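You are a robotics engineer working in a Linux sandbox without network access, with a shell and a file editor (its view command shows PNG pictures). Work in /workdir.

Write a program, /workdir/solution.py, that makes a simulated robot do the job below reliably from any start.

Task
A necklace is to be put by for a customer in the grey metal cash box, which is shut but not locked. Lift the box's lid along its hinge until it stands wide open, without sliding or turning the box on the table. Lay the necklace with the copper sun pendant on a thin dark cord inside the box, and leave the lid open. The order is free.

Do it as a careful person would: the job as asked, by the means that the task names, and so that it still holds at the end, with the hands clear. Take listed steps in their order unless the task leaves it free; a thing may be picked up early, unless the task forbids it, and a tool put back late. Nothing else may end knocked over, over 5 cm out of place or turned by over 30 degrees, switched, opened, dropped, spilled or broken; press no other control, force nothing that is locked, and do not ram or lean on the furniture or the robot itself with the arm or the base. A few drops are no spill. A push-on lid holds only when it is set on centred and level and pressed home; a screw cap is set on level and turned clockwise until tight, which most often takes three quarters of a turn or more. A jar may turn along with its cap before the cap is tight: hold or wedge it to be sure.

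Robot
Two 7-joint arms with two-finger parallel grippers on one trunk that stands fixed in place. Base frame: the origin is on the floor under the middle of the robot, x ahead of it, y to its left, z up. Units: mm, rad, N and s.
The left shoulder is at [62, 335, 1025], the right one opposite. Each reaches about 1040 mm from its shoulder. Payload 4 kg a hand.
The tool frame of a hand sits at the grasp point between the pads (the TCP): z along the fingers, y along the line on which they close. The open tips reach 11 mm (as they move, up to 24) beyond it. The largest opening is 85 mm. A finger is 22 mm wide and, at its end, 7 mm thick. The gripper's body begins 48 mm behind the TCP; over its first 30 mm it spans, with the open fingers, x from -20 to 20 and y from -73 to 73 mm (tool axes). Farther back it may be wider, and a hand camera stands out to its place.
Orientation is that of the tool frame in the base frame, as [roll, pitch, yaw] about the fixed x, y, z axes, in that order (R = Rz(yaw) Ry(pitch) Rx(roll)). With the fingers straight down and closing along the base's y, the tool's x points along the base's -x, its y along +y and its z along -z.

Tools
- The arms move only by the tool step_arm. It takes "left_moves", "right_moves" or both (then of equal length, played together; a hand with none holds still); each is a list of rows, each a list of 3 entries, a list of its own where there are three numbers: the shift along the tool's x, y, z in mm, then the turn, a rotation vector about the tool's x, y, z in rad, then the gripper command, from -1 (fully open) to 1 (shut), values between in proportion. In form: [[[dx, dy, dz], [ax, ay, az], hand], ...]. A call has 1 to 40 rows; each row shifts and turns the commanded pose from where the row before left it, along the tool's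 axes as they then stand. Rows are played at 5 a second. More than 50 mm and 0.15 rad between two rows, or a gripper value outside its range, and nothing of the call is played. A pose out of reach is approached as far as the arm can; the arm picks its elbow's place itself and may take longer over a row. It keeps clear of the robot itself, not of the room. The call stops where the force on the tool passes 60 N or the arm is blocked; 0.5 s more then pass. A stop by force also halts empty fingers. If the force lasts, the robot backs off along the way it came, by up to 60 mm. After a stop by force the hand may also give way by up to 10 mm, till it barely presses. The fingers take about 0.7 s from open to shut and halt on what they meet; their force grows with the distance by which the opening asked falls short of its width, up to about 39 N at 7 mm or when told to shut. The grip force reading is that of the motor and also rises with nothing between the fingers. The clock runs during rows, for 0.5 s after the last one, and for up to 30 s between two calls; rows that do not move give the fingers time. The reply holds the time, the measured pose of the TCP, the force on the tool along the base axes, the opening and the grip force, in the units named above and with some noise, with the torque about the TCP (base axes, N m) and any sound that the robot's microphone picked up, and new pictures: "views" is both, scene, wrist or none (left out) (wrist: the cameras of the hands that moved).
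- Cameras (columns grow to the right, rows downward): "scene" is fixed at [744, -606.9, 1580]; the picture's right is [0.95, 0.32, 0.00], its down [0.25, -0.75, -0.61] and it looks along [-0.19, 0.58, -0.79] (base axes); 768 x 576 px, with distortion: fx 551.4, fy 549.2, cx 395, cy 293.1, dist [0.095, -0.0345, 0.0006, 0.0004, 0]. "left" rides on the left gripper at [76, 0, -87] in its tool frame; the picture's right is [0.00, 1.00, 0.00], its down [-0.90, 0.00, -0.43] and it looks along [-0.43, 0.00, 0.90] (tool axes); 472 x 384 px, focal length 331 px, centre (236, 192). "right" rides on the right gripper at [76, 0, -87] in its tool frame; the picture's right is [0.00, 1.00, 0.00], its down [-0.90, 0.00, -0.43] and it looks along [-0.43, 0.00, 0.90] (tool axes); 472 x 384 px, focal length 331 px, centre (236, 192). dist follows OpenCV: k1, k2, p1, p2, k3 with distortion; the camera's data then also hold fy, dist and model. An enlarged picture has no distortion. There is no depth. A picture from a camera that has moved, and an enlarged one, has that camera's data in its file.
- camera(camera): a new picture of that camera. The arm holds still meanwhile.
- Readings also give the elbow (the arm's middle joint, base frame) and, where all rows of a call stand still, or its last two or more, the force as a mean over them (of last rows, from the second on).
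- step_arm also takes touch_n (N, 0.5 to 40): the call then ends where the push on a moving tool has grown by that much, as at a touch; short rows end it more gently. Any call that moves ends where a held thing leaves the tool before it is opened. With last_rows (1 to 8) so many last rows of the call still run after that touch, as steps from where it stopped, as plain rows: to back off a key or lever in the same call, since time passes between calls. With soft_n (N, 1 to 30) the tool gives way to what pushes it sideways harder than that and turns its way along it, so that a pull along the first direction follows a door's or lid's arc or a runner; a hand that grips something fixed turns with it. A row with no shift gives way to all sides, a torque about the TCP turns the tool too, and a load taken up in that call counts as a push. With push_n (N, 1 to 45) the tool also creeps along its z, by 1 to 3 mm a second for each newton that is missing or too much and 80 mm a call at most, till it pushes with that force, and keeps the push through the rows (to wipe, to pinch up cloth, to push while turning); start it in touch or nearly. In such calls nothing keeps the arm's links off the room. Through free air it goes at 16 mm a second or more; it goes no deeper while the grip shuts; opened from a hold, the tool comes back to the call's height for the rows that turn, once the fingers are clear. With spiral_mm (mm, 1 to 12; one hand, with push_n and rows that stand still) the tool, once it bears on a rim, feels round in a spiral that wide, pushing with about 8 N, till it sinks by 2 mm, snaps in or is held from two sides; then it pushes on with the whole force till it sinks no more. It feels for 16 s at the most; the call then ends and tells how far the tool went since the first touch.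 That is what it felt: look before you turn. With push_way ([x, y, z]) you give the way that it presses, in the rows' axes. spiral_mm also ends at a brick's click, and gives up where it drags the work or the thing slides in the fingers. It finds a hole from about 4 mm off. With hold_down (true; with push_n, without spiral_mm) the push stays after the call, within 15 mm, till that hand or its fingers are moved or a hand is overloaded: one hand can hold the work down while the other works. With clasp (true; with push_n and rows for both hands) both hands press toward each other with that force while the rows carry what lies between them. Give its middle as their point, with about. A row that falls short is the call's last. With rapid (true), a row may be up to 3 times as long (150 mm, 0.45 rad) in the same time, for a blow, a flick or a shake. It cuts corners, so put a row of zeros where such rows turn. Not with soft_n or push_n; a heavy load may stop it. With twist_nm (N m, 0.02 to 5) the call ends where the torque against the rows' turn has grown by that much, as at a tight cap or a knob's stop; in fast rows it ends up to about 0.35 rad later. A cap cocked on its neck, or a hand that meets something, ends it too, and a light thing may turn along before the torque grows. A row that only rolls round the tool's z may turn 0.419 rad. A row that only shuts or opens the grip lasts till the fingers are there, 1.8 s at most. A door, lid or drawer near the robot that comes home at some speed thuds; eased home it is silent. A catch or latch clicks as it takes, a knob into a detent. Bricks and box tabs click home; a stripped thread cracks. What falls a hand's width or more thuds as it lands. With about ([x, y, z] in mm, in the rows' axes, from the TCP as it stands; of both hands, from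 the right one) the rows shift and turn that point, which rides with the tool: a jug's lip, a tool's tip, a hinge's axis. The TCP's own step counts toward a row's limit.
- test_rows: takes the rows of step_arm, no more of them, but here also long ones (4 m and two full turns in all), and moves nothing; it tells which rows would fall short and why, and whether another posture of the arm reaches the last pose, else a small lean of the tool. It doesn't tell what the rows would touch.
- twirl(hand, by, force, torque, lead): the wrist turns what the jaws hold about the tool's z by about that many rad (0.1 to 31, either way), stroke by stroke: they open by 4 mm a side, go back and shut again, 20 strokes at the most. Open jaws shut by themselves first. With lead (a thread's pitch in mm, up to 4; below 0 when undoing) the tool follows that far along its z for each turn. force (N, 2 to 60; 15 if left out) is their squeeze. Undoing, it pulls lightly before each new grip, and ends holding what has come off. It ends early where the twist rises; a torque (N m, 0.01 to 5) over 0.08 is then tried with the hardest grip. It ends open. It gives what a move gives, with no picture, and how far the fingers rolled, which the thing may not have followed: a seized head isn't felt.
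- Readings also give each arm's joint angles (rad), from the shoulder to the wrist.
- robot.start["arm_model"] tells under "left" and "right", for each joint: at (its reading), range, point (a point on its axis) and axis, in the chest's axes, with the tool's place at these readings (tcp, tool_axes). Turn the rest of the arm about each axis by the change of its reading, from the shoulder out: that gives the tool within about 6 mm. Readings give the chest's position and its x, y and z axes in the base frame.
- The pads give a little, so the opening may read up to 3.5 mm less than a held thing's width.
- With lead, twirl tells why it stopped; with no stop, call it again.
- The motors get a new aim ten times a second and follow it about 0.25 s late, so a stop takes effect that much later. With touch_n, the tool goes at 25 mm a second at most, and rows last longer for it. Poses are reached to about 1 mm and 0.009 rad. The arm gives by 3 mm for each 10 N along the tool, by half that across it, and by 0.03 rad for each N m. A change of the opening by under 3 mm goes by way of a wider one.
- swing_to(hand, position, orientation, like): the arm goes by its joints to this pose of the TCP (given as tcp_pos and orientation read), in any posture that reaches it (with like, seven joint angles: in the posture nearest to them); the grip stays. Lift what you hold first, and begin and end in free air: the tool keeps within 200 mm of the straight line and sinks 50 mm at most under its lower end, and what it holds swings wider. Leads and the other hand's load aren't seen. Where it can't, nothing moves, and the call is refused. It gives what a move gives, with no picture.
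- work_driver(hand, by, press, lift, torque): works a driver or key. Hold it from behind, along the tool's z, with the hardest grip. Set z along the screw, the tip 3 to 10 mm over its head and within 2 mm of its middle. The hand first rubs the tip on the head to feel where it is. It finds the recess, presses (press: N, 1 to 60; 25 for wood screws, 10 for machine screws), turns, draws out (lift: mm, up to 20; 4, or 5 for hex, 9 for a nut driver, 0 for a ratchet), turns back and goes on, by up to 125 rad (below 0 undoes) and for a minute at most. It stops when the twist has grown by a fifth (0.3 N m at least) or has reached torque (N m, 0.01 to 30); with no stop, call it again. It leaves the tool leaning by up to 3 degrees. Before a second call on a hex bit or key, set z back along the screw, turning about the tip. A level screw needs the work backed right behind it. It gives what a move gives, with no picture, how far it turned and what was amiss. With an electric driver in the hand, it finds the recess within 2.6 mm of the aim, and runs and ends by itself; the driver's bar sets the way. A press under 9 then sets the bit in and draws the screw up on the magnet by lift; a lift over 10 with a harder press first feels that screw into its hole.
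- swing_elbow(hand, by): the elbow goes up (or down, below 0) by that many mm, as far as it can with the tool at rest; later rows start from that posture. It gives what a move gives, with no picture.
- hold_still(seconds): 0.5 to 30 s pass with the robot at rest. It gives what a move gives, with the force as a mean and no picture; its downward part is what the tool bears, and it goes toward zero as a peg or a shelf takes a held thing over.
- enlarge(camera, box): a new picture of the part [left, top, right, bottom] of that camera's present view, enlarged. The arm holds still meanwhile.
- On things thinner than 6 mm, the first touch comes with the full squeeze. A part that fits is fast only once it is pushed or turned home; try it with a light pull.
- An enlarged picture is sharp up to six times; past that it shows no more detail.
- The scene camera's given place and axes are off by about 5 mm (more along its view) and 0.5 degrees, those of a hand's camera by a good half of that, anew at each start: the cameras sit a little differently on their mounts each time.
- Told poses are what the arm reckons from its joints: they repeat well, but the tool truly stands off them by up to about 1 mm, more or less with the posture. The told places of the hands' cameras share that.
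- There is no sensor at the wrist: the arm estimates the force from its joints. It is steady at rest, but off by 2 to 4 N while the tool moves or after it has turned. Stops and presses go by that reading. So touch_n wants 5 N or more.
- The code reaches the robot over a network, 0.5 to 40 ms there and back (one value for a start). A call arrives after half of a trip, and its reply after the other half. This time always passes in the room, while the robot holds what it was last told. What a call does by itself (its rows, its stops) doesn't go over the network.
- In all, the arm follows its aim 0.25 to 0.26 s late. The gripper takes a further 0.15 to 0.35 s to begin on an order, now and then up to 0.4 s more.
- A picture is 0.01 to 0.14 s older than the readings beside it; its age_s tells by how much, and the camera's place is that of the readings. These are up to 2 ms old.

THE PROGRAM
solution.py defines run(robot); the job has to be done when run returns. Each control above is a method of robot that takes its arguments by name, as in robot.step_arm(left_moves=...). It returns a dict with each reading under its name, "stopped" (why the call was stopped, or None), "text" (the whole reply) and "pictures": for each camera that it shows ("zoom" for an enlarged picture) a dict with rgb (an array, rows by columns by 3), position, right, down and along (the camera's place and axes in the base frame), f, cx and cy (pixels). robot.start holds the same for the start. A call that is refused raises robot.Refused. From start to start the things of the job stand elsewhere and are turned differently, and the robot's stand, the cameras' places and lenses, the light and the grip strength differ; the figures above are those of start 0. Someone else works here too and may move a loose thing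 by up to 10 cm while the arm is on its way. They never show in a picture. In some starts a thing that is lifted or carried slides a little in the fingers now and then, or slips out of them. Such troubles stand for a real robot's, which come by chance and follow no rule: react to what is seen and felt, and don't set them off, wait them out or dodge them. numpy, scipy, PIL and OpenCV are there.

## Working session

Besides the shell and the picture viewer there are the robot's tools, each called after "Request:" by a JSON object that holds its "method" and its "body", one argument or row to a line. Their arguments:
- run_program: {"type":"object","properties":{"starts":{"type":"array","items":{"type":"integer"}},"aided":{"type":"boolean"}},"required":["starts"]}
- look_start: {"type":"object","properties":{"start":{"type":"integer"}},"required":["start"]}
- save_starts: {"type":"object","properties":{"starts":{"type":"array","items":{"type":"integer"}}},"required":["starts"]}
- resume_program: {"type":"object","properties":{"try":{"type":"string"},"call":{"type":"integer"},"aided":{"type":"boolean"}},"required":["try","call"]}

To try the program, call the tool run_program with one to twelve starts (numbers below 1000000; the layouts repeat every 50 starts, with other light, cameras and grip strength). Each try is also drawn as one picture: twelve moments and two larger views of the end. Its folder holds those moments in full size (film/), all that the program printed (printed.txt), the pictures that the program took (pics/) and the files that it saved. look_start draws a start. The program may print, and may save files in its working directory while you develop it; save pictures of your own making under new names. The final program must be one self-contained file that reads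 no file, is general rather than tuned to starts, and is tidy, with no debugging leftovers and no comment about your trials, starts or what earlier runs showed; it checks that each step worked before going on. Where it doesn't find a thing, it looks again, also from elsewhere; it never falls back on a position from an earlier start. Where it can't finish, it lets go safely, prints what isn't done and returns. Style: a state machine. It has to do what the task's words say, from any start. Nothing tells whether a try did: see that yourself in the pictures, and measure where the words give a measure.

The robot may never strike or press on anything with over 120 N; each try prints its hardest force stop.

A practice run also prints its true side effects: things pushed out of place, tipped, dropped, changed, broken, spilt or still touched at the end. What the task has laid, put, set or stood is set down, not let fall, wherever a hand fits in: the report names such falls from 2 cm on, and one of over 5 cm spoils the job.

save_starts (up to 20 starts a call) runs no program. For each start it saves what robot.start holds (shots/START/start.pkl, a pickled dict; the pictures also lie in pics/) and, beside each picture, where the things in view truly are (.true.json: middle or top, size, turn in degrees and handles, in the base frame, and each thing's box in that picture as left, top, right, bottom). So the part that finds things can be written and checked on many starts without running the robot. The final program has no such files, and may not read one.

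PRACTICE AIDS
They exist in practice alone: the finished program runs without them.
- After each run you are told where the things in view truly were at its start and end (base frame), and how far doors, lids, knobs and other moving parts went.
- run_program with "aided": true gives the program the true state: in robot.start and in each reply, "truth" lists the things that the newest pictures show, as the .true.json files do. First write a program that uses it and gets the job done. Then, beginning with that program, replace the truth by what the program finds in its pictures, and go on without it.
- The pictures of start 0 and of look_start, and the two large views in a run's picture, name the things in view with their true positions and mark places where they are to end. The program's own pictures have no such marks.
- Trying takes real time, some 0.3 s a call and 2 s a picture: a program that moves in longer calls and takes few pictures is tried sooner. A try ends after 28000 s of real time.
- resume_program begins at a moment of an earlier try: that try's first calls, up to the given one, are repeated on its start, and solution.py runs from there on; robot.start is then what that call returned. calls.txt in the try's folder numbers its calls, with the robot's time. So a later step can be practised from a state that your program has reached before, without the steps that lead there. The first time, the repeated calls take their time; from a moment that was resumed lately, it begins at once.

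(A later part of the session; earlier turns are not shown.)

Request:
{"method": "run_program", "body": {
  "starts": [720002,720007,720009,720013,720016,720020,720025,720029,720031,720040,720044,720047]
}}

```text
start 720002: the program ran to its end; ended at 135 s after 87 calls; force stops 0; side effects: none; picture: runs/102_start720002/film.png
truly, at the start (base frame, mm): lid of the cash box middle [663.0, -379.0, 828.0], turned to -0.0 degrees (shut 0.0, open 100.0); copper sun necklace middle [741.0, 234.0, 753.0], turned -90.0 degrees; cash box middle [667.0, -379.0, 777.0], turned 84.0 degrees; turquoise shell pendant middle [630.0, 32.0, 757.0], turned -90.0 degrees; malachite sun pendant middle [635.0, -22.0, 758.0], turned -90.0 degrees; lapis sun pendant middle [635.0, -77.0, 758.0], turned -90.0 degrees; drop charm middle [627.0, 63.0, 756.0], turned -90.0 degrees; dolphin charm middle [636.0, 53.0, 756.0], turned -90.0 degrees; green stone pendant middle [631.0, 85.0, 759.0], turned -90.0 degrees; linen liner middle [652.0, -52.0, 754.0], turned -90.0 degrees; shell charm middle [652.0, 48.0, 756.0], turned -90.0 degrees; linen liner middle [652.0, 50.0, 753.0], turned -90.0 degrees; seahorse charm middle [659.0, 58.0, 758.0], turned -90.0 degrees; copper sun charm middle [666.0, 36.0, 758.0], turned -90.0 degrees; garnet sun pendant middle [675.0, -50.0, 758.0], turned -90.0 degrees; fish bead middle [676.0, 12.0, 757.0], turned -90.0 degrees
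truly, at the end (base frame, mm): lid of the cash box middle [551.0, -367.0, 878.0], turned to 100.0 degrees (shut 0.0, open 100.0); copper sun necklace middle [635.0, -385.0, 757.0], turned -22.0 degrees; open cash box top [661.0, -378.0, 753.0], turned 84.0 degrees; cash box middle [666.0, -379.0, 777.0], turned 84.0 degrees; cash box key middle [734.0, -379.0, 785.0], turned to 90.0 degrees (shut 0.0, open 90.0); rose quartz earring middle [693.0, 355.0, 754.0], turned -90.0 degrees; wire heart earring middle [683.0, 303.0, 752.0], turned -90.0 degrees; large hoop earring middle [742.0, 337.0, 751.0], turned -90.0 degrees; large hoop earring middle [740.0, 313.0, 751.0], turned -90.0 degrees; wire heart earring middle [684.0, 268.0, 753.0], turned -90.0 degrees; rose quartz earring middle [686.0, 409.0, 754.0], turned -90.0 degrees; fluted hoop earring middle [636.0, 360.0, 751.0], turned -90.0 degrees; beaded ring earring middle [633.0, 305.0, 752.0], turned -90.0 degrees; oval hoop earring middle [738.0, 278.0, 752.0], turned -90.0 degrees; thick hoop earring middle [769.0, 330.0, 752.0], turned -90.0 degrees; beaded ring earring middle [634.0, 278.0, 752.0], turned -90.0 degrees
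truly, parts that move: lid of the cash box turns from 0 (shut) to 100 (open) degrees: -0 at the start, -0 to 100 on the way, 100 at the end; cash box key turns from 0 (shut) to 90 (open) degrees: 90 at the start, 90 to 90 on the way, 90 at the end

start 720007: the program ran to its end; ended at 150 s after 87 calls; force stops 0; side effects: none; picture: runs/102_start720007/film.png
truly, at the start (base frame, mm): lid of the cash box middle [753.0, -295.0, 828.0], turned to -0.0 degrees (shut 0.0, open 100.0); copper sun necklace middle [791.0, 234.0, 753.0], turned -90.0 degrees; cash box middle [750.0, -296.0, 777.0], turned -75.0 degrees; cash box key middle [687.0, -321.0, 785.0], turned to 90.0 degrees (shut 0.0, open 90.0); green stone pendant middle [681.0, 85.0, 759.0], turned -90.0 degrees; drop charm middle [677.0, 63.0, 756.0], turned -90.0 degrees; turquoise shell pendant middle [680.0, 32.0, 757.0], turned -90.0 degrees; dolphin charm middle [686.0, 53.0, 756.0], turned -90.0 degrees; shell charm middle [702.0, 48.0, 756.0], turned -90.0 degrees; linen liner middle [702.0, 50.0, 753.0], turned -90.0 degrees; seahorse charm middle [709.0, 58.0, 758.0], turned -90.0 degrees; malachite sun pendant middle [685.0, -22.0, 758.0], turned -90.0 degrees; copper bangle middle [697.0, 150.0, 756.0], turned -90.0 degrees; lapis pendant middle [722.0, 82.0, 758.0], turned -90.0 degrees; copper sun charm middle [716.0, 36.0, 758.0], turned -90.0 degrees; linen liner middle [702.0, 153.0, 754.0], turned -90.0 degrees
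truly, at the end (base frame, mm): lid of the cash box middle [862.0, -265.0, 878.0], turned to 100.0 degrees (shut 0.0, open 100.0); copper sun necklace middle [756.0, -282.0, 757.0], turned -134.0 degrees; open cash box top [754.0, -295.0, 753.0], turned -75.0 degrees; cash box middle [750.0, -296.0, 777.0], turned -75.0 degrees; cash box key middle [687.0, -321.0, 785.0], turned to 90.0 degrees (shut 0.0, open 90.0); beaded ring earring middle [683.0, 305.0, 752.0], turned -90.0 degrees; fluted hoop earring middle [686.0, 360.0, 751.0], turned -90.0 degrees; rose quartz earring middle [743.0, 355.0, 754.0], turned -90.0 degrees; wire heart earring middle [733.0, 303.0, 752.0], turned -90.0 degrees; beaded ring earring middle [684.0, 278.0, 752.0], turned -90.0 degrees; fluted hoop earring middle [688.0, 392.0, 751.0], turned -90.0 degrees; wire heart earring middle [734.0, 268.0, 753.0], turned -90.0 degrees; rose quartz earring middle [736.0, 409.0, 754.0], turned -90.0 degrees; large hoop earring middle [792.0, 337.0, 751.0], turned -90.0 degrees; large hoop earring middle [790.0, 313.0, 751.0], turned -90.0 degrees; oval hoop earring middle [788.0, 278.0, 752.0], turned -90.0 degrees
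truly, parts that move: lid of the cash box turns from 0 (shut) to 100 (open) degrees: -0 at the start, -0 to 100 on the way, 100 at the end; cash box key turns from 0 (shut) to 90 (open) degrees: 90 at the start, 90 to 90 on the way, 90 at the end

start 720009: the program ran to its end; ended at 157 s after 84 calls; force stops 0; side effects: none; picture: runs/102_start720009/film.png
truly, at the start (base frame, mm): lid of the cash box middle [702.0, -277.0, 828.0], turned to -0.0 degrees (shut 0.0, open 100.0); copper sun necklace middle [741.0, 334.0, 753.0], turned -90.0 degrees; cash box middle [698.0, -278.0, 777.0], turned -79.0 degrees; cash box key middle [634.0, -298.0, 785.0], turned to 90.0 degrees (shut 0.0, open 90.0)
truly, at the end (base frame, mm): lid of the cash box middle [813.0, -255.0, 878.0], turned to 100.0 degrees (shut 0.0, open 100.0); copper sun necklace middle [692.0, -269.0, 757.0], turned -136.0 degrees; open cash box top [704.0, -277.0, 753.0], turned -79.0 degrees; cash box middle [700.0, -278.0, 777.0], turned -79.0 degrees; cash box key middle [635.0, -298.0, 785.0], turned to 90.0 degrees (shut 0.0, open 90.0); wide plain copper ring middle [727.0, 251.0, 765.0], turned -90.0 degrees; wire heart earring middle [684.0, 368.0, 753.0], turned -90.0 degrees; jasper copper ring middle [740.0, 275.0, 757.0], turned -90.0 degrees; oval hoop earring middle [741.0, 359.0, 752.0], turned -90.0 degrees; oval hoop earring middle [738.0, 378.0, 752.0], turned -90.0 degrees; wire heart earring middle [683.0, 403.0, 752.0], turned -90.0 degrees; beaded ring earring middle [634.0, 378.0, 752.0], turned -90.0 degrees; carnelian copper ring middle [788.0, 263.0, 766.0], turned -91.0 degrees; copper bangle middle [647.0, 250.0, 756.0], turned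 -90.0 degrees; linen liner middle [652.0, 252.0, 754.0], turned -90.0 degrees; amethyst copper ring middle [747.0, 248.0, 757.0], turned -90.0 degrees
truly, parts that move: lid of the cash box turns from 0 (shut) to 100 (open) degrees: -0 at the start, -0 to 100 on the way, 100 at the end; cash box key turns from 0 (shut) to 90 (open) degrees: 90 at the start, 90 to 90 on the way, 90 at the end

start 720013: the program ran to its end; ended at 158 s after 91 calls; force stops 0; side effects: none; picture: runs/102_start720013/film.png
truly, at the start (base frame, mm): lid of the cash box middle [747.0, -358.0, 828.0], turned to -0.0 degrees (shut 0.0, open 100.0); copper sun necklace middle [791.0, 284.0, 753.0], turned -90.0 degrees; cash box middle [744.0, -359.0, 777.0], turned -58.0 degrees; cash box key middle [691.0, -401.0, 785.0], turned to 90.0 degrees (shut 0.0, open 90.0); turquoise shell pendant middle [680.0, 82.0, 757.0], turned -90.0 degrees; drop charm middle [677.0, 113.0, 756.0], turned -90.0 degrees; green stone pendant middle [681.0, 135.0, 759.0], turned -90.0 degrees; dolphin charm middle [686.0, 103.0, 756.0], turned -90.0 degrees; malachite sun pendant middle [685.0, 28.0, 758.0], turned -90.0 degrees; shell charm middle [702.0, 98.0, 756.0], turned -90.0 degrees; linen liner middle [702.0, 100.0, 753.0], turned -90.0 degrees; seahorse charm middle [709.0, 108.0, 758.0], turned -90.0 degrees; lapis sun pendant middle [685.0, -27.0, 758.0], turned -90.0 degrees; copper sun charm middle [716.0, 86.0, 758.0], turned -90.0 degrees; copper bangle middle [697.0, 200.0, 756.0], turned -90.0 degrees; lapis pendant middle [722.0, 132.0, 758.0], turned -90.0 degrees
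truly, at the end (base frame, mm): lid of the cash box middle [843.0, -298.0, 878.0], turned to 100.0 degrees (shut 0.0, open 100.0); copper sun necklace middle [730.0, -353.0, 757.0], turned -116.0 degrees; open cash box top [749.0, -357.0, 753.0], turned -58.0 degrees; cash box middle [745.0, -359.0, 777.0], turned -58.0 degrees; cash box key middle [691.0, -401.0, 785.0], turned to 90.0 degrees (shut 0.0, open 90.0); beaded ring earring middle [684.0, 328.0, 752.0], turned -90.0 degrees; beaded ring earring middle [683.0, 355.0, 752.0], turned -90.0 degrees; wire heart earring middle [734.0, 318.0, 753.0], turned -90.0 degrees; wire heart earring middle [733.0, 353.0, 752.0], turned -90.0 degrees; fluted hoop earring middle [686.0, 410.0, 751.0], turned -90.0 degrees; rose quartz earring middle [743.0, 405.0, 754.0], turned -90.0 degrees; oval hoop earring middle [788.0, 328.0, 752.0], turned -90.0 degrees; oval hoop earring middle [791.0, 309.0, 752.0], turned -90.0 degrees; large hoop earring middle [790.0, 363.0, 751.0], turned -90.0 degrees; fluted hoop earring middle [688.0, 442.0, 751.0], turned -90.0 degrees; large hoop earring middle [792.0, 387.0, 751.0], turned -90.0 degrees
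truly, parts that move: lid of the cash box turns from 0 (shut) to 100 (open) degrees: -0 at the start, -0 to 100 on the way, 100 at the end; cash box key turns from 0 (shut) to 90 (open) degrees: 90 at the start, 90 to 90 on the way, 90 at the end

start 720016: the program ran to its end; ended at 144 s after 86 calls; force stops 0; side effects: none; picture: runs/102_start720016/film.png
truly, at the start (base frame, mm): lid of the cash box middle [719.0, -333.0, 828.0], turned to -0.0 degrees (shut 0.0, open 100.0); copper sun necklace middle [741.0, 284.0, 753.0], turned -90.0 degrees; cash box middle [715.0, -333.0, 777.0], turned -93.0 degrees; cash box key middle [648.0, -336.0, 785.0], turned to 90.0 degrees (shut 0.0, open 90.0); turquoise shell pendant middle [630.0, 82.0, 757.0], turned -90.0 degrees; drop charm middle [627.0, 113.0, 756.0], turned -90.0 degrees; green stone pendant middle [631.0, 135.0, 759.0], turned -90.0 degrees; dolphin charm middle [636.0, 103.0, 756.0], turned -90.0 degrees; malachite sun pendant middle [635.0, 28.0, 758.0], turned -90.0 degrees; shell charm middle [652.0, 98.0, 756.0], turned -90.0 degrees; linen liner middle [652.0, 100.0, 753.0], turned -90.0 degrees; seahorse charm middle [659.0, 108.0, 758.0], turned -90.0 degrees; lapis sun pendant middle [635.0, -27.0, 758.0], turned -90.0 degrees; copper sun charm middle [666.0, 85.0, 758.0], turned -90.0 degrees; linen liner middle [652.0, -2.0, 754.0], turned -90.0 degrees; lapis pendant middle [672.0, 132.0, 758.0], turned -90.0 degrees
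truly, at the end (base frame, mm): lid of the cash box middle [832.0, -339.0, 878.0], turned to 100.0 degrees (shut 0.0, open 100.0); copper sun necklace middle [698.0, -340.0, 757.0], turned -20.0 degrees; open cash box top [721.0, -333.0, 753.0], turned -93.0 degrees; cash box middle [716.0, -333.0, 777.0], turned -93.0 degrees; cash box key middle [648.0, -336.0, 785.0], turned to 90.0 degrees (shut 0.0, open 90.0); wire heart earring middle [684.0, 318.0, 753.0], turned -90.0 degrees; wire heart earring middle [683.0, 353.0, 752.0], turned -90.0 degrees; oval hoop earring middle [738.0, 328.0, 752.0], turned -90.0 degrees; beaded ring earring middle [634.0, 328.0, 752.0], turned -90.0 degrees; rose quartz earring middle [693.0, 405.0, 754.0], turned -90.0 degrees; oval hoop earring middle [741.0, 309.0, 752.0], turned -90.0 degrees; beaded ring earring middle [633.0, 355.0, 752.0], turned -90.0 degrees; large hoop earring middle [741.0, 363.0, 751.0], turned -90.0 degrees; large hoop earring middle [742.0, 387.0, 751.0], turned -90.0 degrees; oblong hoop earring middle [773.0, 329.0, 751.0], turned -90.0 degrees; thick hoop earring middle [776.0, 360.0, 752.0], turned -90.0 degrees
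truly, parts that move: lid of the cash box turns from 0 (shut) to 100 (open) degrees: -0 at the start, -0 to 100 on the way, 100 at the end; cash box key turns from 0 (shut) to 90 (open) degrees: 90 at the start, 90 to 90 on the way, 90 at the end

start 720020: the program ran to its end; ended at 152 s after 92 calls; force stops 0; side effects: none; picture: runs/102_start720020/film.png
truly, at the start (base frame, mm): lid of the cash box middle [706.0, -408.0, 828.0], turned to -0.0 degrees (shut 0.0, open 100.0); copper sun necklace middle [741.0, 284.0, 753.0], turned -90.0 degrees; cash box middle [709.0, -409.0, 777.0], turned 58.0 degrees; cash box key middle [770.0, -439.0, 785.0], turned to 90.0 degrees (shut 0.0, open 90.0)
truly, at the end (base frame, mm): lid of the cash box middle [608.0, -347.0, 878.0], turned to 100.0 degrees (shut 0.0, open 100.0); copper sun necklace middle [682.0, -407.0, 757.0], turned -48.0 degrees; open cash box top [703.0, -406.0, 753.0], turned 58.0 degrees; cash box middle [707.0, -409.0, 777.0], turned 58.0 degrees; cash box key middle [767.0, -438.0, 785.0], turned to 90.0 degrees (shut 0.0, open 90.0); wire heart earring middle [684.0, 318.0, 753.0], turned -90.0 degrees; wire heart earring middle [683.0, 353.0, 752.0], turned -90.0 degrees; oval hoop earring middle [738.0, 328.0, 752.0], turned -90.0 degrees; oval hoop earring middle [741.0, 309.0, 752.0], turned -90.0 degrees; rose quartz earring middle [693.0, 405.0, 754.0], turned -90.0 degrees; large hoop earring middle [740.0, 363.0, 751.0], turned -90.0 degrees; beaded ring earring middle [634.0, 328.0, 752.0], turned -90.0 degrees; beaded ring earring middle [633.0, 355.0, 752.0], turned -90.0 degrees; large hoop earring middle [742.0, 387.0, 751.0], turned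 -90.0 degrees; oblong hoop earring middle [773.0, 329.0, 751.0], turned -90.0 degrees; thick hoop earring middle [776.0, 360.0, 752.0], turned -90.0 degrees
truly, parts that move: lid of the cash box turns from 0 (shut) to 100 (open) degrees: -0 at the start, -0 to 100 on the way, 100 at the end; cash box key turns from 0 (shut) to 90 (open) degrees: 90 at the start, 90 to 90 on the way, 90 at the end

start 720025: the program ran to its end; ended at 145 s after 88 calls; force stops 0; side effects: none; picture: runs/102_start720025/film.png
truly, at the start (base frame, mm): lid of the cash box middle [713.0, -333.0, 828.0], turned to -0.0 degrees (shut 0.0, open 100.0); copper sun necklace middle [691.0, 284.0, 753.0], turned -90.0 degrees; cash box middle [709.0, -333.0, 777.0], turned -92.0 degrees; malachite sun pendant middle [585.0, 28.0, 758.0], turned -90.0 degrees; lapis sun pendant middle [585.0, -27.0, 758.0], turned -90.0 degrees; linen liner middle [602.0, -2.0, 754.0], turned -90.0 degrees; cash box key middle [642.0, -338.0, 785.0], turned to 90.0 degrees (shut 0.0, open 90.0); turquoise shell pendant middle [580.0, 82.0, 757.0], turned -90.0 degrees; garnet sun pendant middle [625.0, 0.0, 758.0], turned -90.0 degrees; fish bead middle [626.0, 62.0, 757.0], turned -90.0 degrees; copper sun charm middle [616.0, 85.0, 758.0], turned -90.0 degrees; dolphin charm middle [586.0, 103.0, 756.0], turned -90.0 degrees; shell charm middle [602.0, 98.0, 756.0], turned -90.0 degrees; drop charm middle [577.0, 113.0, 756.0], turned -90.0 degrees; linen liner middle [602.0, 100.0, 753.0], turned -90.0 degrees; seahorse charm middle [609.0, 108.0, 758.0], turned -90.0 degrees
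truly, at the end (base frame, mm): lid of the cash box middle [826.0, -337.0, 878.0], turned to 100.0 degrees (shut 0.0, open 100.0); copper sun necklace middle [683.0, -339.0, 757.0], turned -15.0 degrees; open cash box top [714.0, -333.0, 753.0], turned -92.0 degrees; cash box middle [710.0, -333.0, 777.0], turned -92.0 degrees; cash box key middle [642.0, -338.0, 785.0], turned to 90.0 degrees (shut 0.0, open 90.0); oval hoop earring middle [688.0, 328.0, 752.0], turned -90.0 degrees; oval hoop earring middle [691.0, 309.0, 752.0], turned -90.0 degrees; large hoop earring middle [691.0, 363.0, 751.0], turned -90.0 degrees; oblong hoop earring middle [723.0, 329.0, 751.0], turned -90.0 degrees; oblong hoop earring middle [726.0, 314.0, 751.0], turned -90.0 degrees; thick hoop earring middle [726.0, 360.0, 752.0], turned -90.0 degrees; wire heart earring middle [634.0, 318.0, 753.0], turned -90.0 degrees; thick hoop earring middle [719.0, 380.0, 752.0], turned -90.0 degrees; large hoop earring middle [692.0, 387.0, 751.0], turned -90.0 degrees; wire heart earring middle [633.0, 353.0, 752.0], turned -90.0 degrees; round hoop earring middle [751.0, 358.0, 752.0], turned -90.0 degrees
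truly, parts that move: lid of the cash box turns from 0 (shut) to 100 (open) degrees: -0 at the start, -0 to 100 on the way, 100 at the end; cash box key turns from 0 (shut) to 90 (open) degrees: 90 at the start, 90 to 90 on the way, 90 at the end

start 720029: the program ran to its end; ended at 148 s after 87 calls; force stops 0; side effects: none; picture: runs/102_start720029/film.png
truly, at the start (base frame, mm): lid of the cash box middle [624.0, -407.0, 828.0], turned to -0.0 degrees (shut 0.0, open 100.0); copper sun necklace middle [691.0, 284.0, 753.0], turned -90.0 degrees; cash box middle [620.0, -408.0, 777.0], turned -84.0 degrees; cash box key middle [554.0, -422.0, 785.0], turned to 90.0 degrees (shut 0.0, open 90.0); turquoise shell pendant middle [580.0, 82.0, 757.0], turned -90.0 degrees; malachite sun pendant middle [585.0, 28.0, 758.0], turned -90.0 degrees; dolphin charm middle [586.0, 103.0, 756.0], turned -90.0 degrees; drop charm middle [577.0, 113.0, 756.0], turned -90.0 degrees; shell charm middle [602.0, 98.0, 756.0], turned -90.0 degrees; copper sun charm middle [616.0, 85.0, 758.0], turned -90.0 degrees; fish bead middle [626.0, 62.0, 757.0], turned -90.0 degrees; seahorse charm middle [609.0, 108.0, 758.0], turned -90.0 degrees; green stone pendant middle [581.0, 135.0, 759.0], turned -90.0 degrees; linen liner middle [602.0, 100.0, 753.0], turned -90.0 degrees; lapis sun pendant middle [585.0, -27.0, 758.0], turned -90.0 degrees; linen liner middle [602.0, -2.0, 754.0], turned -90.0 degrees
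truly, at the end (base frame, mm): lid of the cash box middle [736.0, -395.0, 878.0], turned to 100.0 degrees (shut 0.0, open 100.0); copper sun necklace middle [627.0, -392.0, 757.0], turned -139.0 degrees; open cash box top [625.0, -407.0, 753.0], turned -84.0 degrees; cash box middle [621.0, -407.0, 777.0], turned -84.0 degrees; cash box key middle [555.0, -422.0, 785.0], turned to 90.0 degrees (shut 0.0, open 90.0); oval hoop earring middle [688.0, 328.0, 752.0], turned -90.0 degrees; oval hoop earring middle [691.0, 309.0, 752.0], turned -90.0 degrees; large hoop earring middle [691.0, 363.0, 751.0], turned -90.0 degrees; oblong hoop earring middle [723.0, 329.0, 751.0], turned -90.0 degrees; thick hoop earring middle [726.0, 360.0, 752.0], turned -90.0 degrees; oblong hoop earring middle [726.0, 314.0, 751.0], turned -90.0 degrees; wire heart earring middle [634.0, 318.0, 753.0], turned -90.0 degrees; thick hoop earring middle [719.0, 380.0, 752.0], turned -90.0 degrees; large hoop earring middle [692.0, 387.0, 751.0], turned -90.0 degrees; wire heart earring middle [633.0, 353.0, 752.0], turned -90.0 degrees; round hoop earring middle [751.0, 358.0, 752.0], turned -90.0 degrees
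truly, parts that move: lid of the cash box turns from 0 (shut) to 100 (open) degrees: -0 at the start, -0 to 100 on the way, 100 at the end; cash box key turns from 0 (shut) to 90 (open) degrees: 90 at the start, 90 to 90 on the way, 90 at the end

start 720031: the program ran to its end; ended at 143 s after 85 calls; force stops 0; side effects: none; picture: runs/102_start720031/film.png
truly, at the start (base frame, mm): lid of the cash box middle [713.0, -298.0, 828.0], turned to -0.0 degrees (shut 0.0, open 100.0); copper sun necklace middle [741.0, 334.0, 753.0], turned -90.0 degrees; cash box middle [709.0, -298.0, 777.0], turned -89.0 degrees; malachite sun pendant middle [635.0, 78.0, 758.0], turned -90.0 degrees; lapis sun pendant middle [635.0, 23.0, 758.0], turned -90.0 degrees; turquoise shell pendant middle [630.0, 132.0, 757.0], turned -90.0 degrees; linen liner middle [652.0, 48.0, 754.0], turned -90.0 degrees; garnet sun pendant middle [675.0, 50.0, 758.0], turned -90.0 degrees; dolphin charm middle [636.0, 153.0, 756.0], turned -90.0 degrees; drop charm middle [627.0, 163.0, 756.0], turned -90.0 degrees; fish bead middle [676.0, 112.0, 757.0], turned -90.0 degrees; shell charm middle [652.0, 148.0, 756.0], turned -90.0 degrees; copper sun charm middle [666.0, 136.0, 758.0], turned -90.0 degrees; linen liner middle [652.0, 150.0, 753.0], turned -90.0 degrees; green stone pendant middle [631.0, 185.0, 759.0], turned -90.0 degrees; seahorse charm middle [659.0, 158.0, 758.0], turned -90.0 degrees
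truly, at the end (base frame, mm): lid of the cash box middle [826.0, -296.0, 878.0], turned to 100.0 degrees (shut 0.0, open 100.0); copper sun necklace middle [689.0, -306.0, 757.0], turned -15.0 degrees; open cash box top [715.0, -298.0, 753.0], turned -89.0 degrees; cash box middle [710.0, -298.0, 777.0], turned -89.0 degrees; cash box key middle [643.0, -306.0, 785.0], turned to 90.0 degrees (shut 0.0, open 90.0); wide plain copper ring middle [727.0, 251.0, 765.0], turned -90.0 degrees; wire heart earring middle [684.0, 368.0, 753.0], turned -90.0 degrees; jasper copper ring middle [740.0, 276.0, 757.0], turned -90.0 degrees; oval hoop earring middle [741.0, 359.0, 752.0], turned -90.0 degrees; oval hoop earring middle [738.0, 378.0, 752.0], turned -90.0 degrees; wire heart earring middle [683.0, 403.0, 752.0], turned -90.0 degrees; beaded ring earring middle [634.0, 378.0, 752.0], turned -90.0 degrees; copper bangle middle [647.0, 250.0, 756.0], turned -90.0 degrees; linen liner middle [652.0, 253.0, 754.0], turned -90.0 degrees; beaded ring earring middle [633.0, 405.0, 752.0], turned -90.0 degrees; large hoop earring middle [740.0, 413.0, 751.0], turned -90.0 degrees
truly, parts that move: lid of the cash box turns from 0 (shut) to 100 (open) degrees: -0 at the start, -0 to 100 on the way, 100 at the end; cash box key turns from 0 (shut) to 90 (open) degrees: 90 at the start, 90 to 90 on the way, 90 at the end

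start 720040: the program ran to its end; ended at 141 s after 87 calls; force stops 0; side effects: none; picture: runs/102_start720040/film.png
truly, at the start (base frame, mm): lid of the cash box middle [698.0, -308.0, 828.0], turned to -0.0 degrees (shut 0.0, open 100.0); copper sun necklace middle [741.0, 234.0, 753.0], turned -90.0 degrees; cash box middle [695.0, -306.0, 777.0], turned -129.0 degrees; green stone pendant middle [631.0, 85.0, 759.0], turned -90.0 degrees; drop charm middle [627.0, 63.0, 756.0], turned -90.0 degrees; turquoise shell pendant middle [630.0, 32.0, 757.0], turned -90.0 degrees; dolphin charm middle [636.0, 53.0, 756.0], turned -90.0 degrees; shell charm middle [652.0, 48.0, 756.0], turned -90.0 degrees; copper bangle middle [647.0, 150.0, 756.0], turned -90.0 degrees; linen liner middle [652.0, 50.0, 753.0], turned -90.0 degrees; seahorse charm middle [659.0, 58.0, 758.0], turned -90.0 degrees; malachite sun pendant middle [635.0, -22.0, 758.0], turned -90.0 degrees; linen liner middle [652.0, 153.0, 754.0], turned -90.0 degrees; lapis pendant middle [672.0, 82.0, 758.0], turned -90.0 degrees; copper sun charm middle [666.0, 36.0, 758.0], turned -90.0 degrees; fish bead middle [676.0, 12.0, 757.0], turned -90.0 degrees
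truly, at the end (base frame, mm): lid of the cash box middle [786.0, -380.0, 878.0], turned to 100.0 degrees (shut 0.0, open 100.0); copper sun necklace middle [683.0, -312.0, 757.0], turned -58.0 degrees; open cash box top [700.0, -309.0, 753.0], turned -129.0 degrees; cash box middle [696.0, -307.0, 777.0], turned -129.0 degrees; cash box key middle [639.0, -270.0, 785.0], turned to 90.0 degrees (shut 0.0, open 90.0); rose quartz earring middle [693.0, 355.0, 754.0], turned -90.0 degrees; wire heart earring middle [683.0, 303.0, 752.0], turned -90.0 degrees; large hoop earring middle [742.0, 337.0, 751.0], turned -90.0 degrees; large hoop earring middle [740.0, 313.0, 751.0], turned -90.0 degrees; wire heart earring middle [684.0, 268.0, 753.0], turned -90.0 degrees; fluted hoop earring middle [636.0, 360.0, 751.0], turned -90.0 degrees; rose quartz earring middle [686.0, 409.0, 754.0], turned -90.0 degrees; beaded ring earring middle [633.0, 305.0, 752.0], turned -90.0 degrees; oval hoop earring middle [738.0, 278.0, 752.0], turned -90.0 degrees; fluted hoop earring middle [638.0, 392.0, 751.0], turned -90.0 degrees; beaded ring earring middle [634.0, 278.0, 752.0], turned -90.0 degrees
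truly, parts that move: lid of the cash box turns from 0 (shut) to 100 (open) degrees: -0 at the start, -0 to 100 on the way, 100 at the end; cash box key turns from 0 (shut) to 90 (open) degrees: 90 at the start, 90 to 90 on the way, 90 at the end

start 720044: the program ran to its end; ended at 179 s after 100 calls; force stops 0; side effects: none; picture: runs/102_start720044/film.png
truly, at the start (base frame, mm): lid of the cash box middle [688.0, -425.0, 828.0], turned to -0.0 degrees (shut 0.0, open 100.0); copper sun necklace middle [741.0, 234.0, 753.0], turned -90.0 degrees; cash box middle [691.0, -424.0, 777.0], turned 102.0 degrees; turquoise shell pendant middle [630.0, 32.0, 757.0], turned -90.0 degrees; malachite sun pendant middle [635.0, -22.0, 758.0], turned -90.0 degrees; drop charm middle [627.0, 63.0, 756.0], turned -90.0 degrees; lapis sun pendant middle [635.0, -77.0, 758.0], turned -90.0 degrees; dolphin charm middle [636.0, 53.0, 756.0], turned -90.0 degrees; green stone pendant middle [631.0, 85.0, 759.0], turned -90.0 degrees
truly, at the end (base frame, mm): lid of the cash box middle [576.0, -449.0, 878.0], turned to 100.0 degrees (shut 0.0, open 100.0); copper sun necklace middle [693.0, -416.0, 757.0], turned -143.0 degrees; open cash box top [685.0, -425.0, 753.0], turned 102.0 degrees; cash box middle [690.0, -424.0, 777.0], turned 102.0 degrees; cash box key middle [754.0, -404.0, 785.0], turned to 90.0 degrees (shut 0.0, open 90.0); rose quartz earring middle [693.0, 355.0, 754.0], turned -90.0 degrees; wire heart earring middle [683.0, 303.0, 752.0], turned -90.0 degrees; large hoop earring middle [742.0, 337.0, 751.0], turned -90.0 degrees; large hoop earring middle [740.0, 313.0, 751.0], turned -90.0 degrees; wire heart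 earring middle [684.0, 268.0, 753.0], turned -90.0 degrees; rose quartz earring middle [686.0, 408.0, 754.0], turned -90.0 degrees; fluted hoop earring middle [636.0, 360.0, 751.0], turned -90.0 degrees; beaded ring earring middle [633.0, 305.0, 752.0], turned -90.0 degrees; oval hoop earring middle [738.0, 278.0, 752.0], turned -90.0 degrees; thick hoop earring middle [769.0, 330.0, 752.0], turned -90.0 degrees; beaded ring earring middle [634.0, 278.0, 752.0], turned -90.0 degrees
truly, parts that move: lid of the cash box turns from 0 (shut) to 100 (open) degrees: -0 at the start, -0 to 100 on the way, 100 at the end; cash box key turns from 0 (shut) to 90 (open) degrees: 90 at the start, 90 to 90 on the way, 90 at the end
approach_lid: the box is not where it was

start 720047: the program ran to its end; ended at 148 s after 88 calls; force stops 0; side effects: none; picture: runs/102_start720047/film.png
truly, at the start (base frame, mm): lid of the cash box middle [759.0, -399.0, 828.0], turned to -0.0 degrees (shut 0.0, open 100.0); copper sun necklace middle [741.0, 284.0, 753.0], turned -90.0 degrees; cash box middle [755.0, -399.0, 777.0], turned -92.0 degrees; cash box key middle [688.0, -404.0, 785.0], turned to 90.0 degrees (shut 0.0, open 90.0); turquoise shell pendant middle [630.0, 82.0, 757.0], turned -90.0 degrees; malachite sun pendant middle [635.0, 28.0, 758.0], turned -90.0 degrees; drop charm middle [627.0, 113.0, 756.0], turned -90.0 degrees; dolphin charm middle [636.0, 103.0, 756.0], turned -90.0 degrees; green stone pendant middle [631.0, 135.0, 759.0], turned -90.0 degrees; shell charm middle [652.0, 98.0, 756.0], turned -90.0 degrees; linen liner middle [652.0, 100.0, 753.0], turned -90.0 degrees; seahorse charm middle [659.0, 108.0,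 758.0], turned -90.0 degrees; lapis sun pendant middle [635.0, -27.0, 758.0], turned -90.0 degrees; copper sun charm middle [666.0, 86.0, 758.0], turned -90.0 degrees; fish bead middle [676.0, 62.0, 757.0], turned -90.0 degrees; linen liner middle [652.0, -2.0, 754.0], turned -90.0 degrees
truly, at the end (base frame, mm): lid of the cash box middle [872.0, -402.0, 878.0], turned to 100.0 degrees (shut 0.0, open 100.0); copper sun necklace middle [758.0, -383.0, 757.0], turned -144.0 degrees; open cash box top [761.0, -399.0, 753.0], turned -92.0 degrees; cash box middle [756.0, -399.0, 777.0], turned -92.0 degrees; cash box key middle [689.0, -404.0, 785.0], turned to 90.0 degrees (shut 0.0, open 90.0); wire heart earring middle [684.0, 318.0, 753.0], turned -90.0 degrees; wire heart earring middle [683.0, 353.0, 752.0], turned -90.0 degrees; oval hoop earring middle [738.0, 328.0, 752.0], turned -90.0 degrees; oval hoop earring middle [741.0, 309.0, 752.0], turned -90.0 degrees; rose quartz earring middle [693.0, 405.0, 754.0], turned -90.0 degrees; beaded ring earring middle [634.0, 328.0, 752.0], turned -90.0 degrees; large hoop earring middle [740.0, 363.0, 751.0], turned -90.0 degrees; beaded ring earring middle [633.0, 355.0, 752.0], turned -90.0 degrees; large hoop earring middle [742.0, 387.0, 751.0], turned -90.0 degrees; thick hoop earring middle [769.0, 380.0, 752.0], turned -90.0 degrees; fluted hoop earring middle [636.0, 410.0, 751.0], turned -90.0 degrees
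truly, parts that move: lid of the cash box turns from 0 (shut) to 100 (open) degrees: -0 at the start, -0 to 100 on the way, 100 at the end; cash box key turns from 0 (shut) to 90 (open) degrees: 90 at the start, 90 to 90 on the way, 90 at the end; start key of the ultrasonic cleaner slides from 0 (shut) to 2 (open) mm: -0 at the start, -0 to -0 on the way, -0 at the end
```

```bash
cd /workdir; python3 - <<'E'
from PIL import Image, ImageDraw
import glob, numpy as np
for name,g in (('a','099_*'),('b','102_*')):
    runs=sorted(glob.glob('runs/'+g))
    m=Image.new('RGB',(4*400,3*330))
    for i,r in enumerate(runs):
        f=sorted(glob.glob(r+'/pics/*_right.png'))[-1]
        a=np.array(Image.open(f).convert('RGB').crop((36,20,436,350)))
        im=Image.fromarray((255*(a/255)**0.65).astype(np.uint8))
        ImageDraw.Draw(im).text((4,4),r[-6:],fill=(255,0,0))
        m.paste(im,((i%4)*400,(i//4)*330))
    m.save(f'/tmp/end_{name}.png')
E
cmp solution.py /tmp/solution_099.py && echo unchanged
```

```text
unchanged
```

View /tmp/end_a.png

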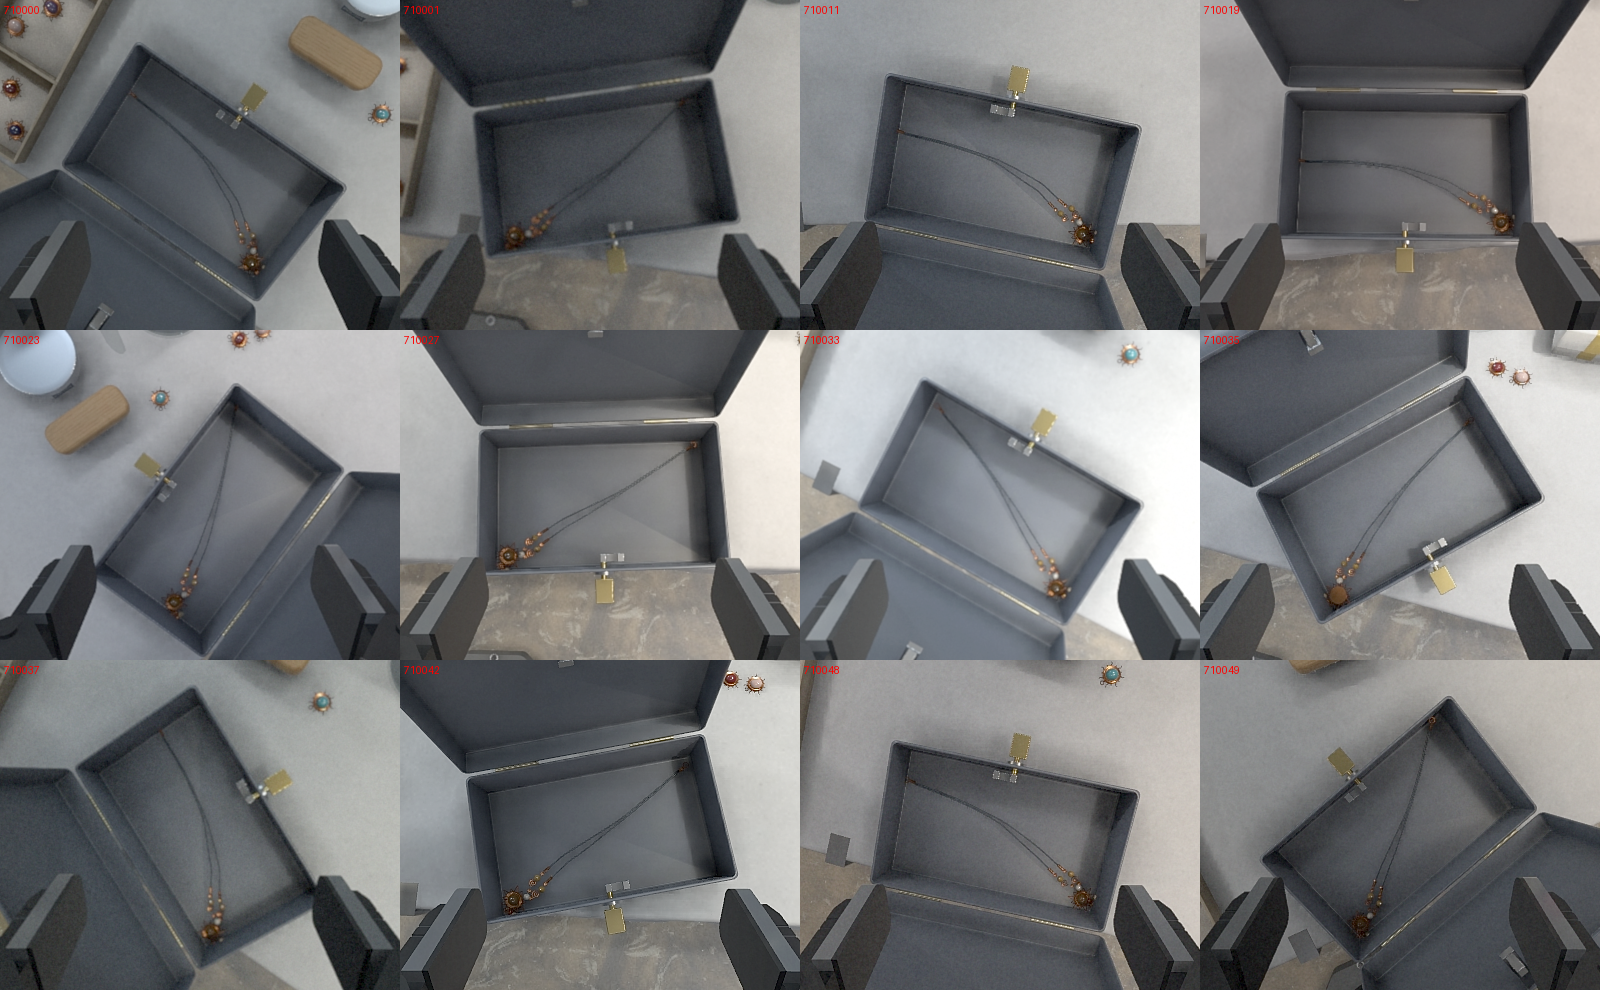

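View /tmp/end_b.png

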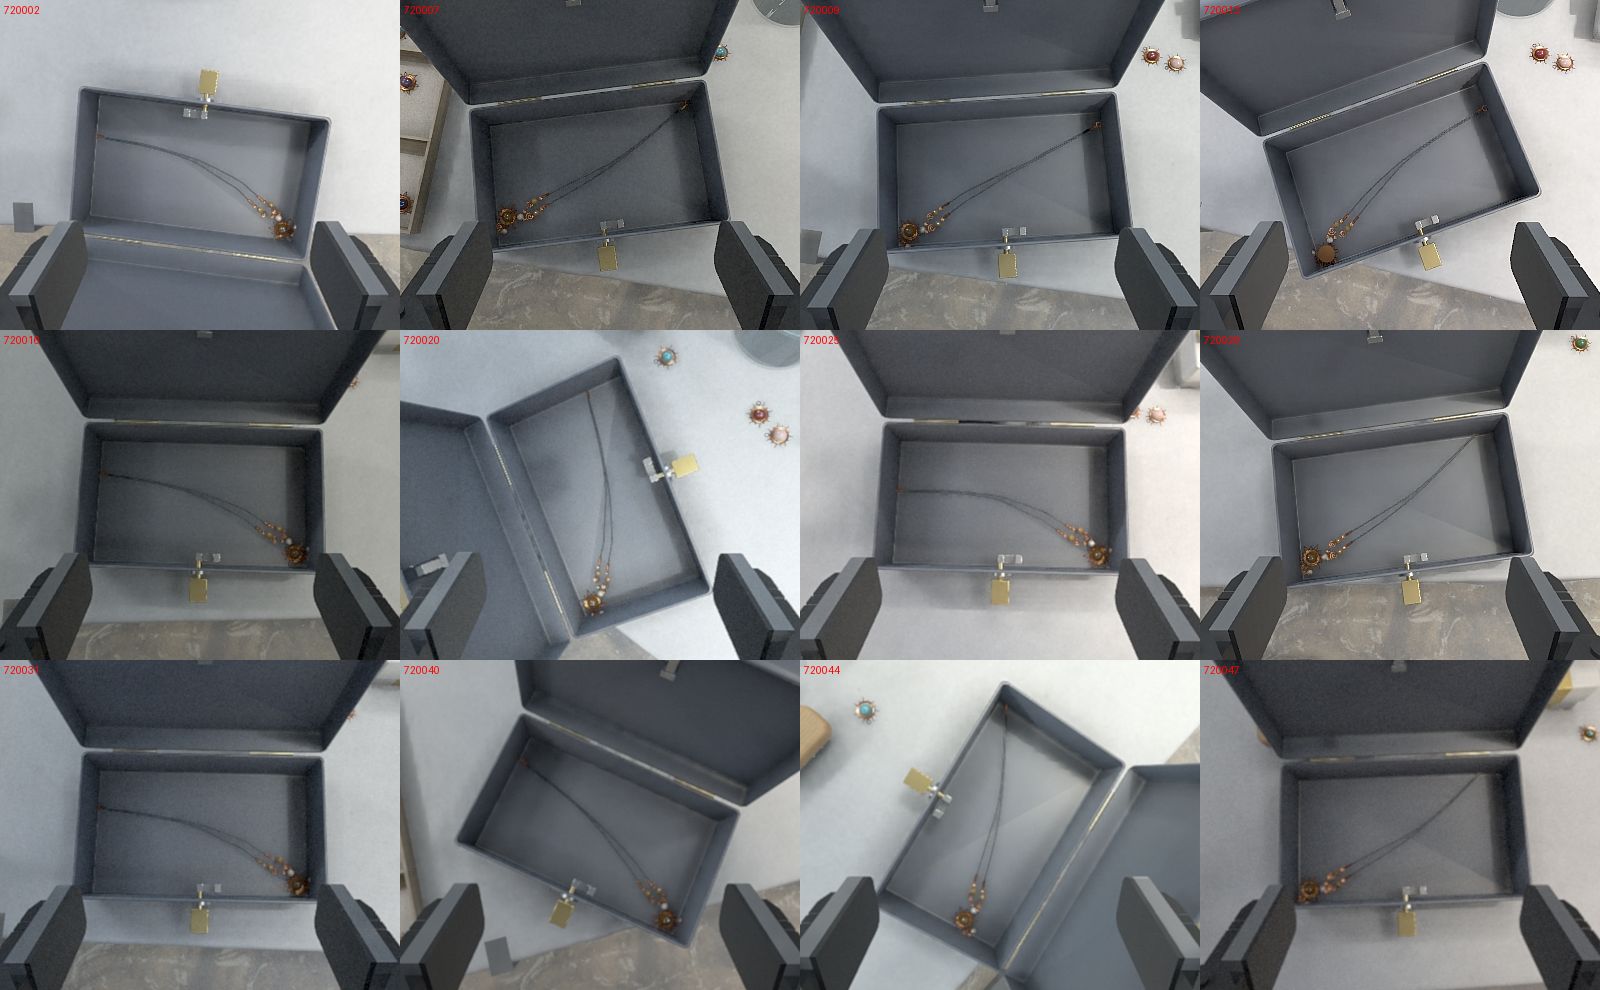

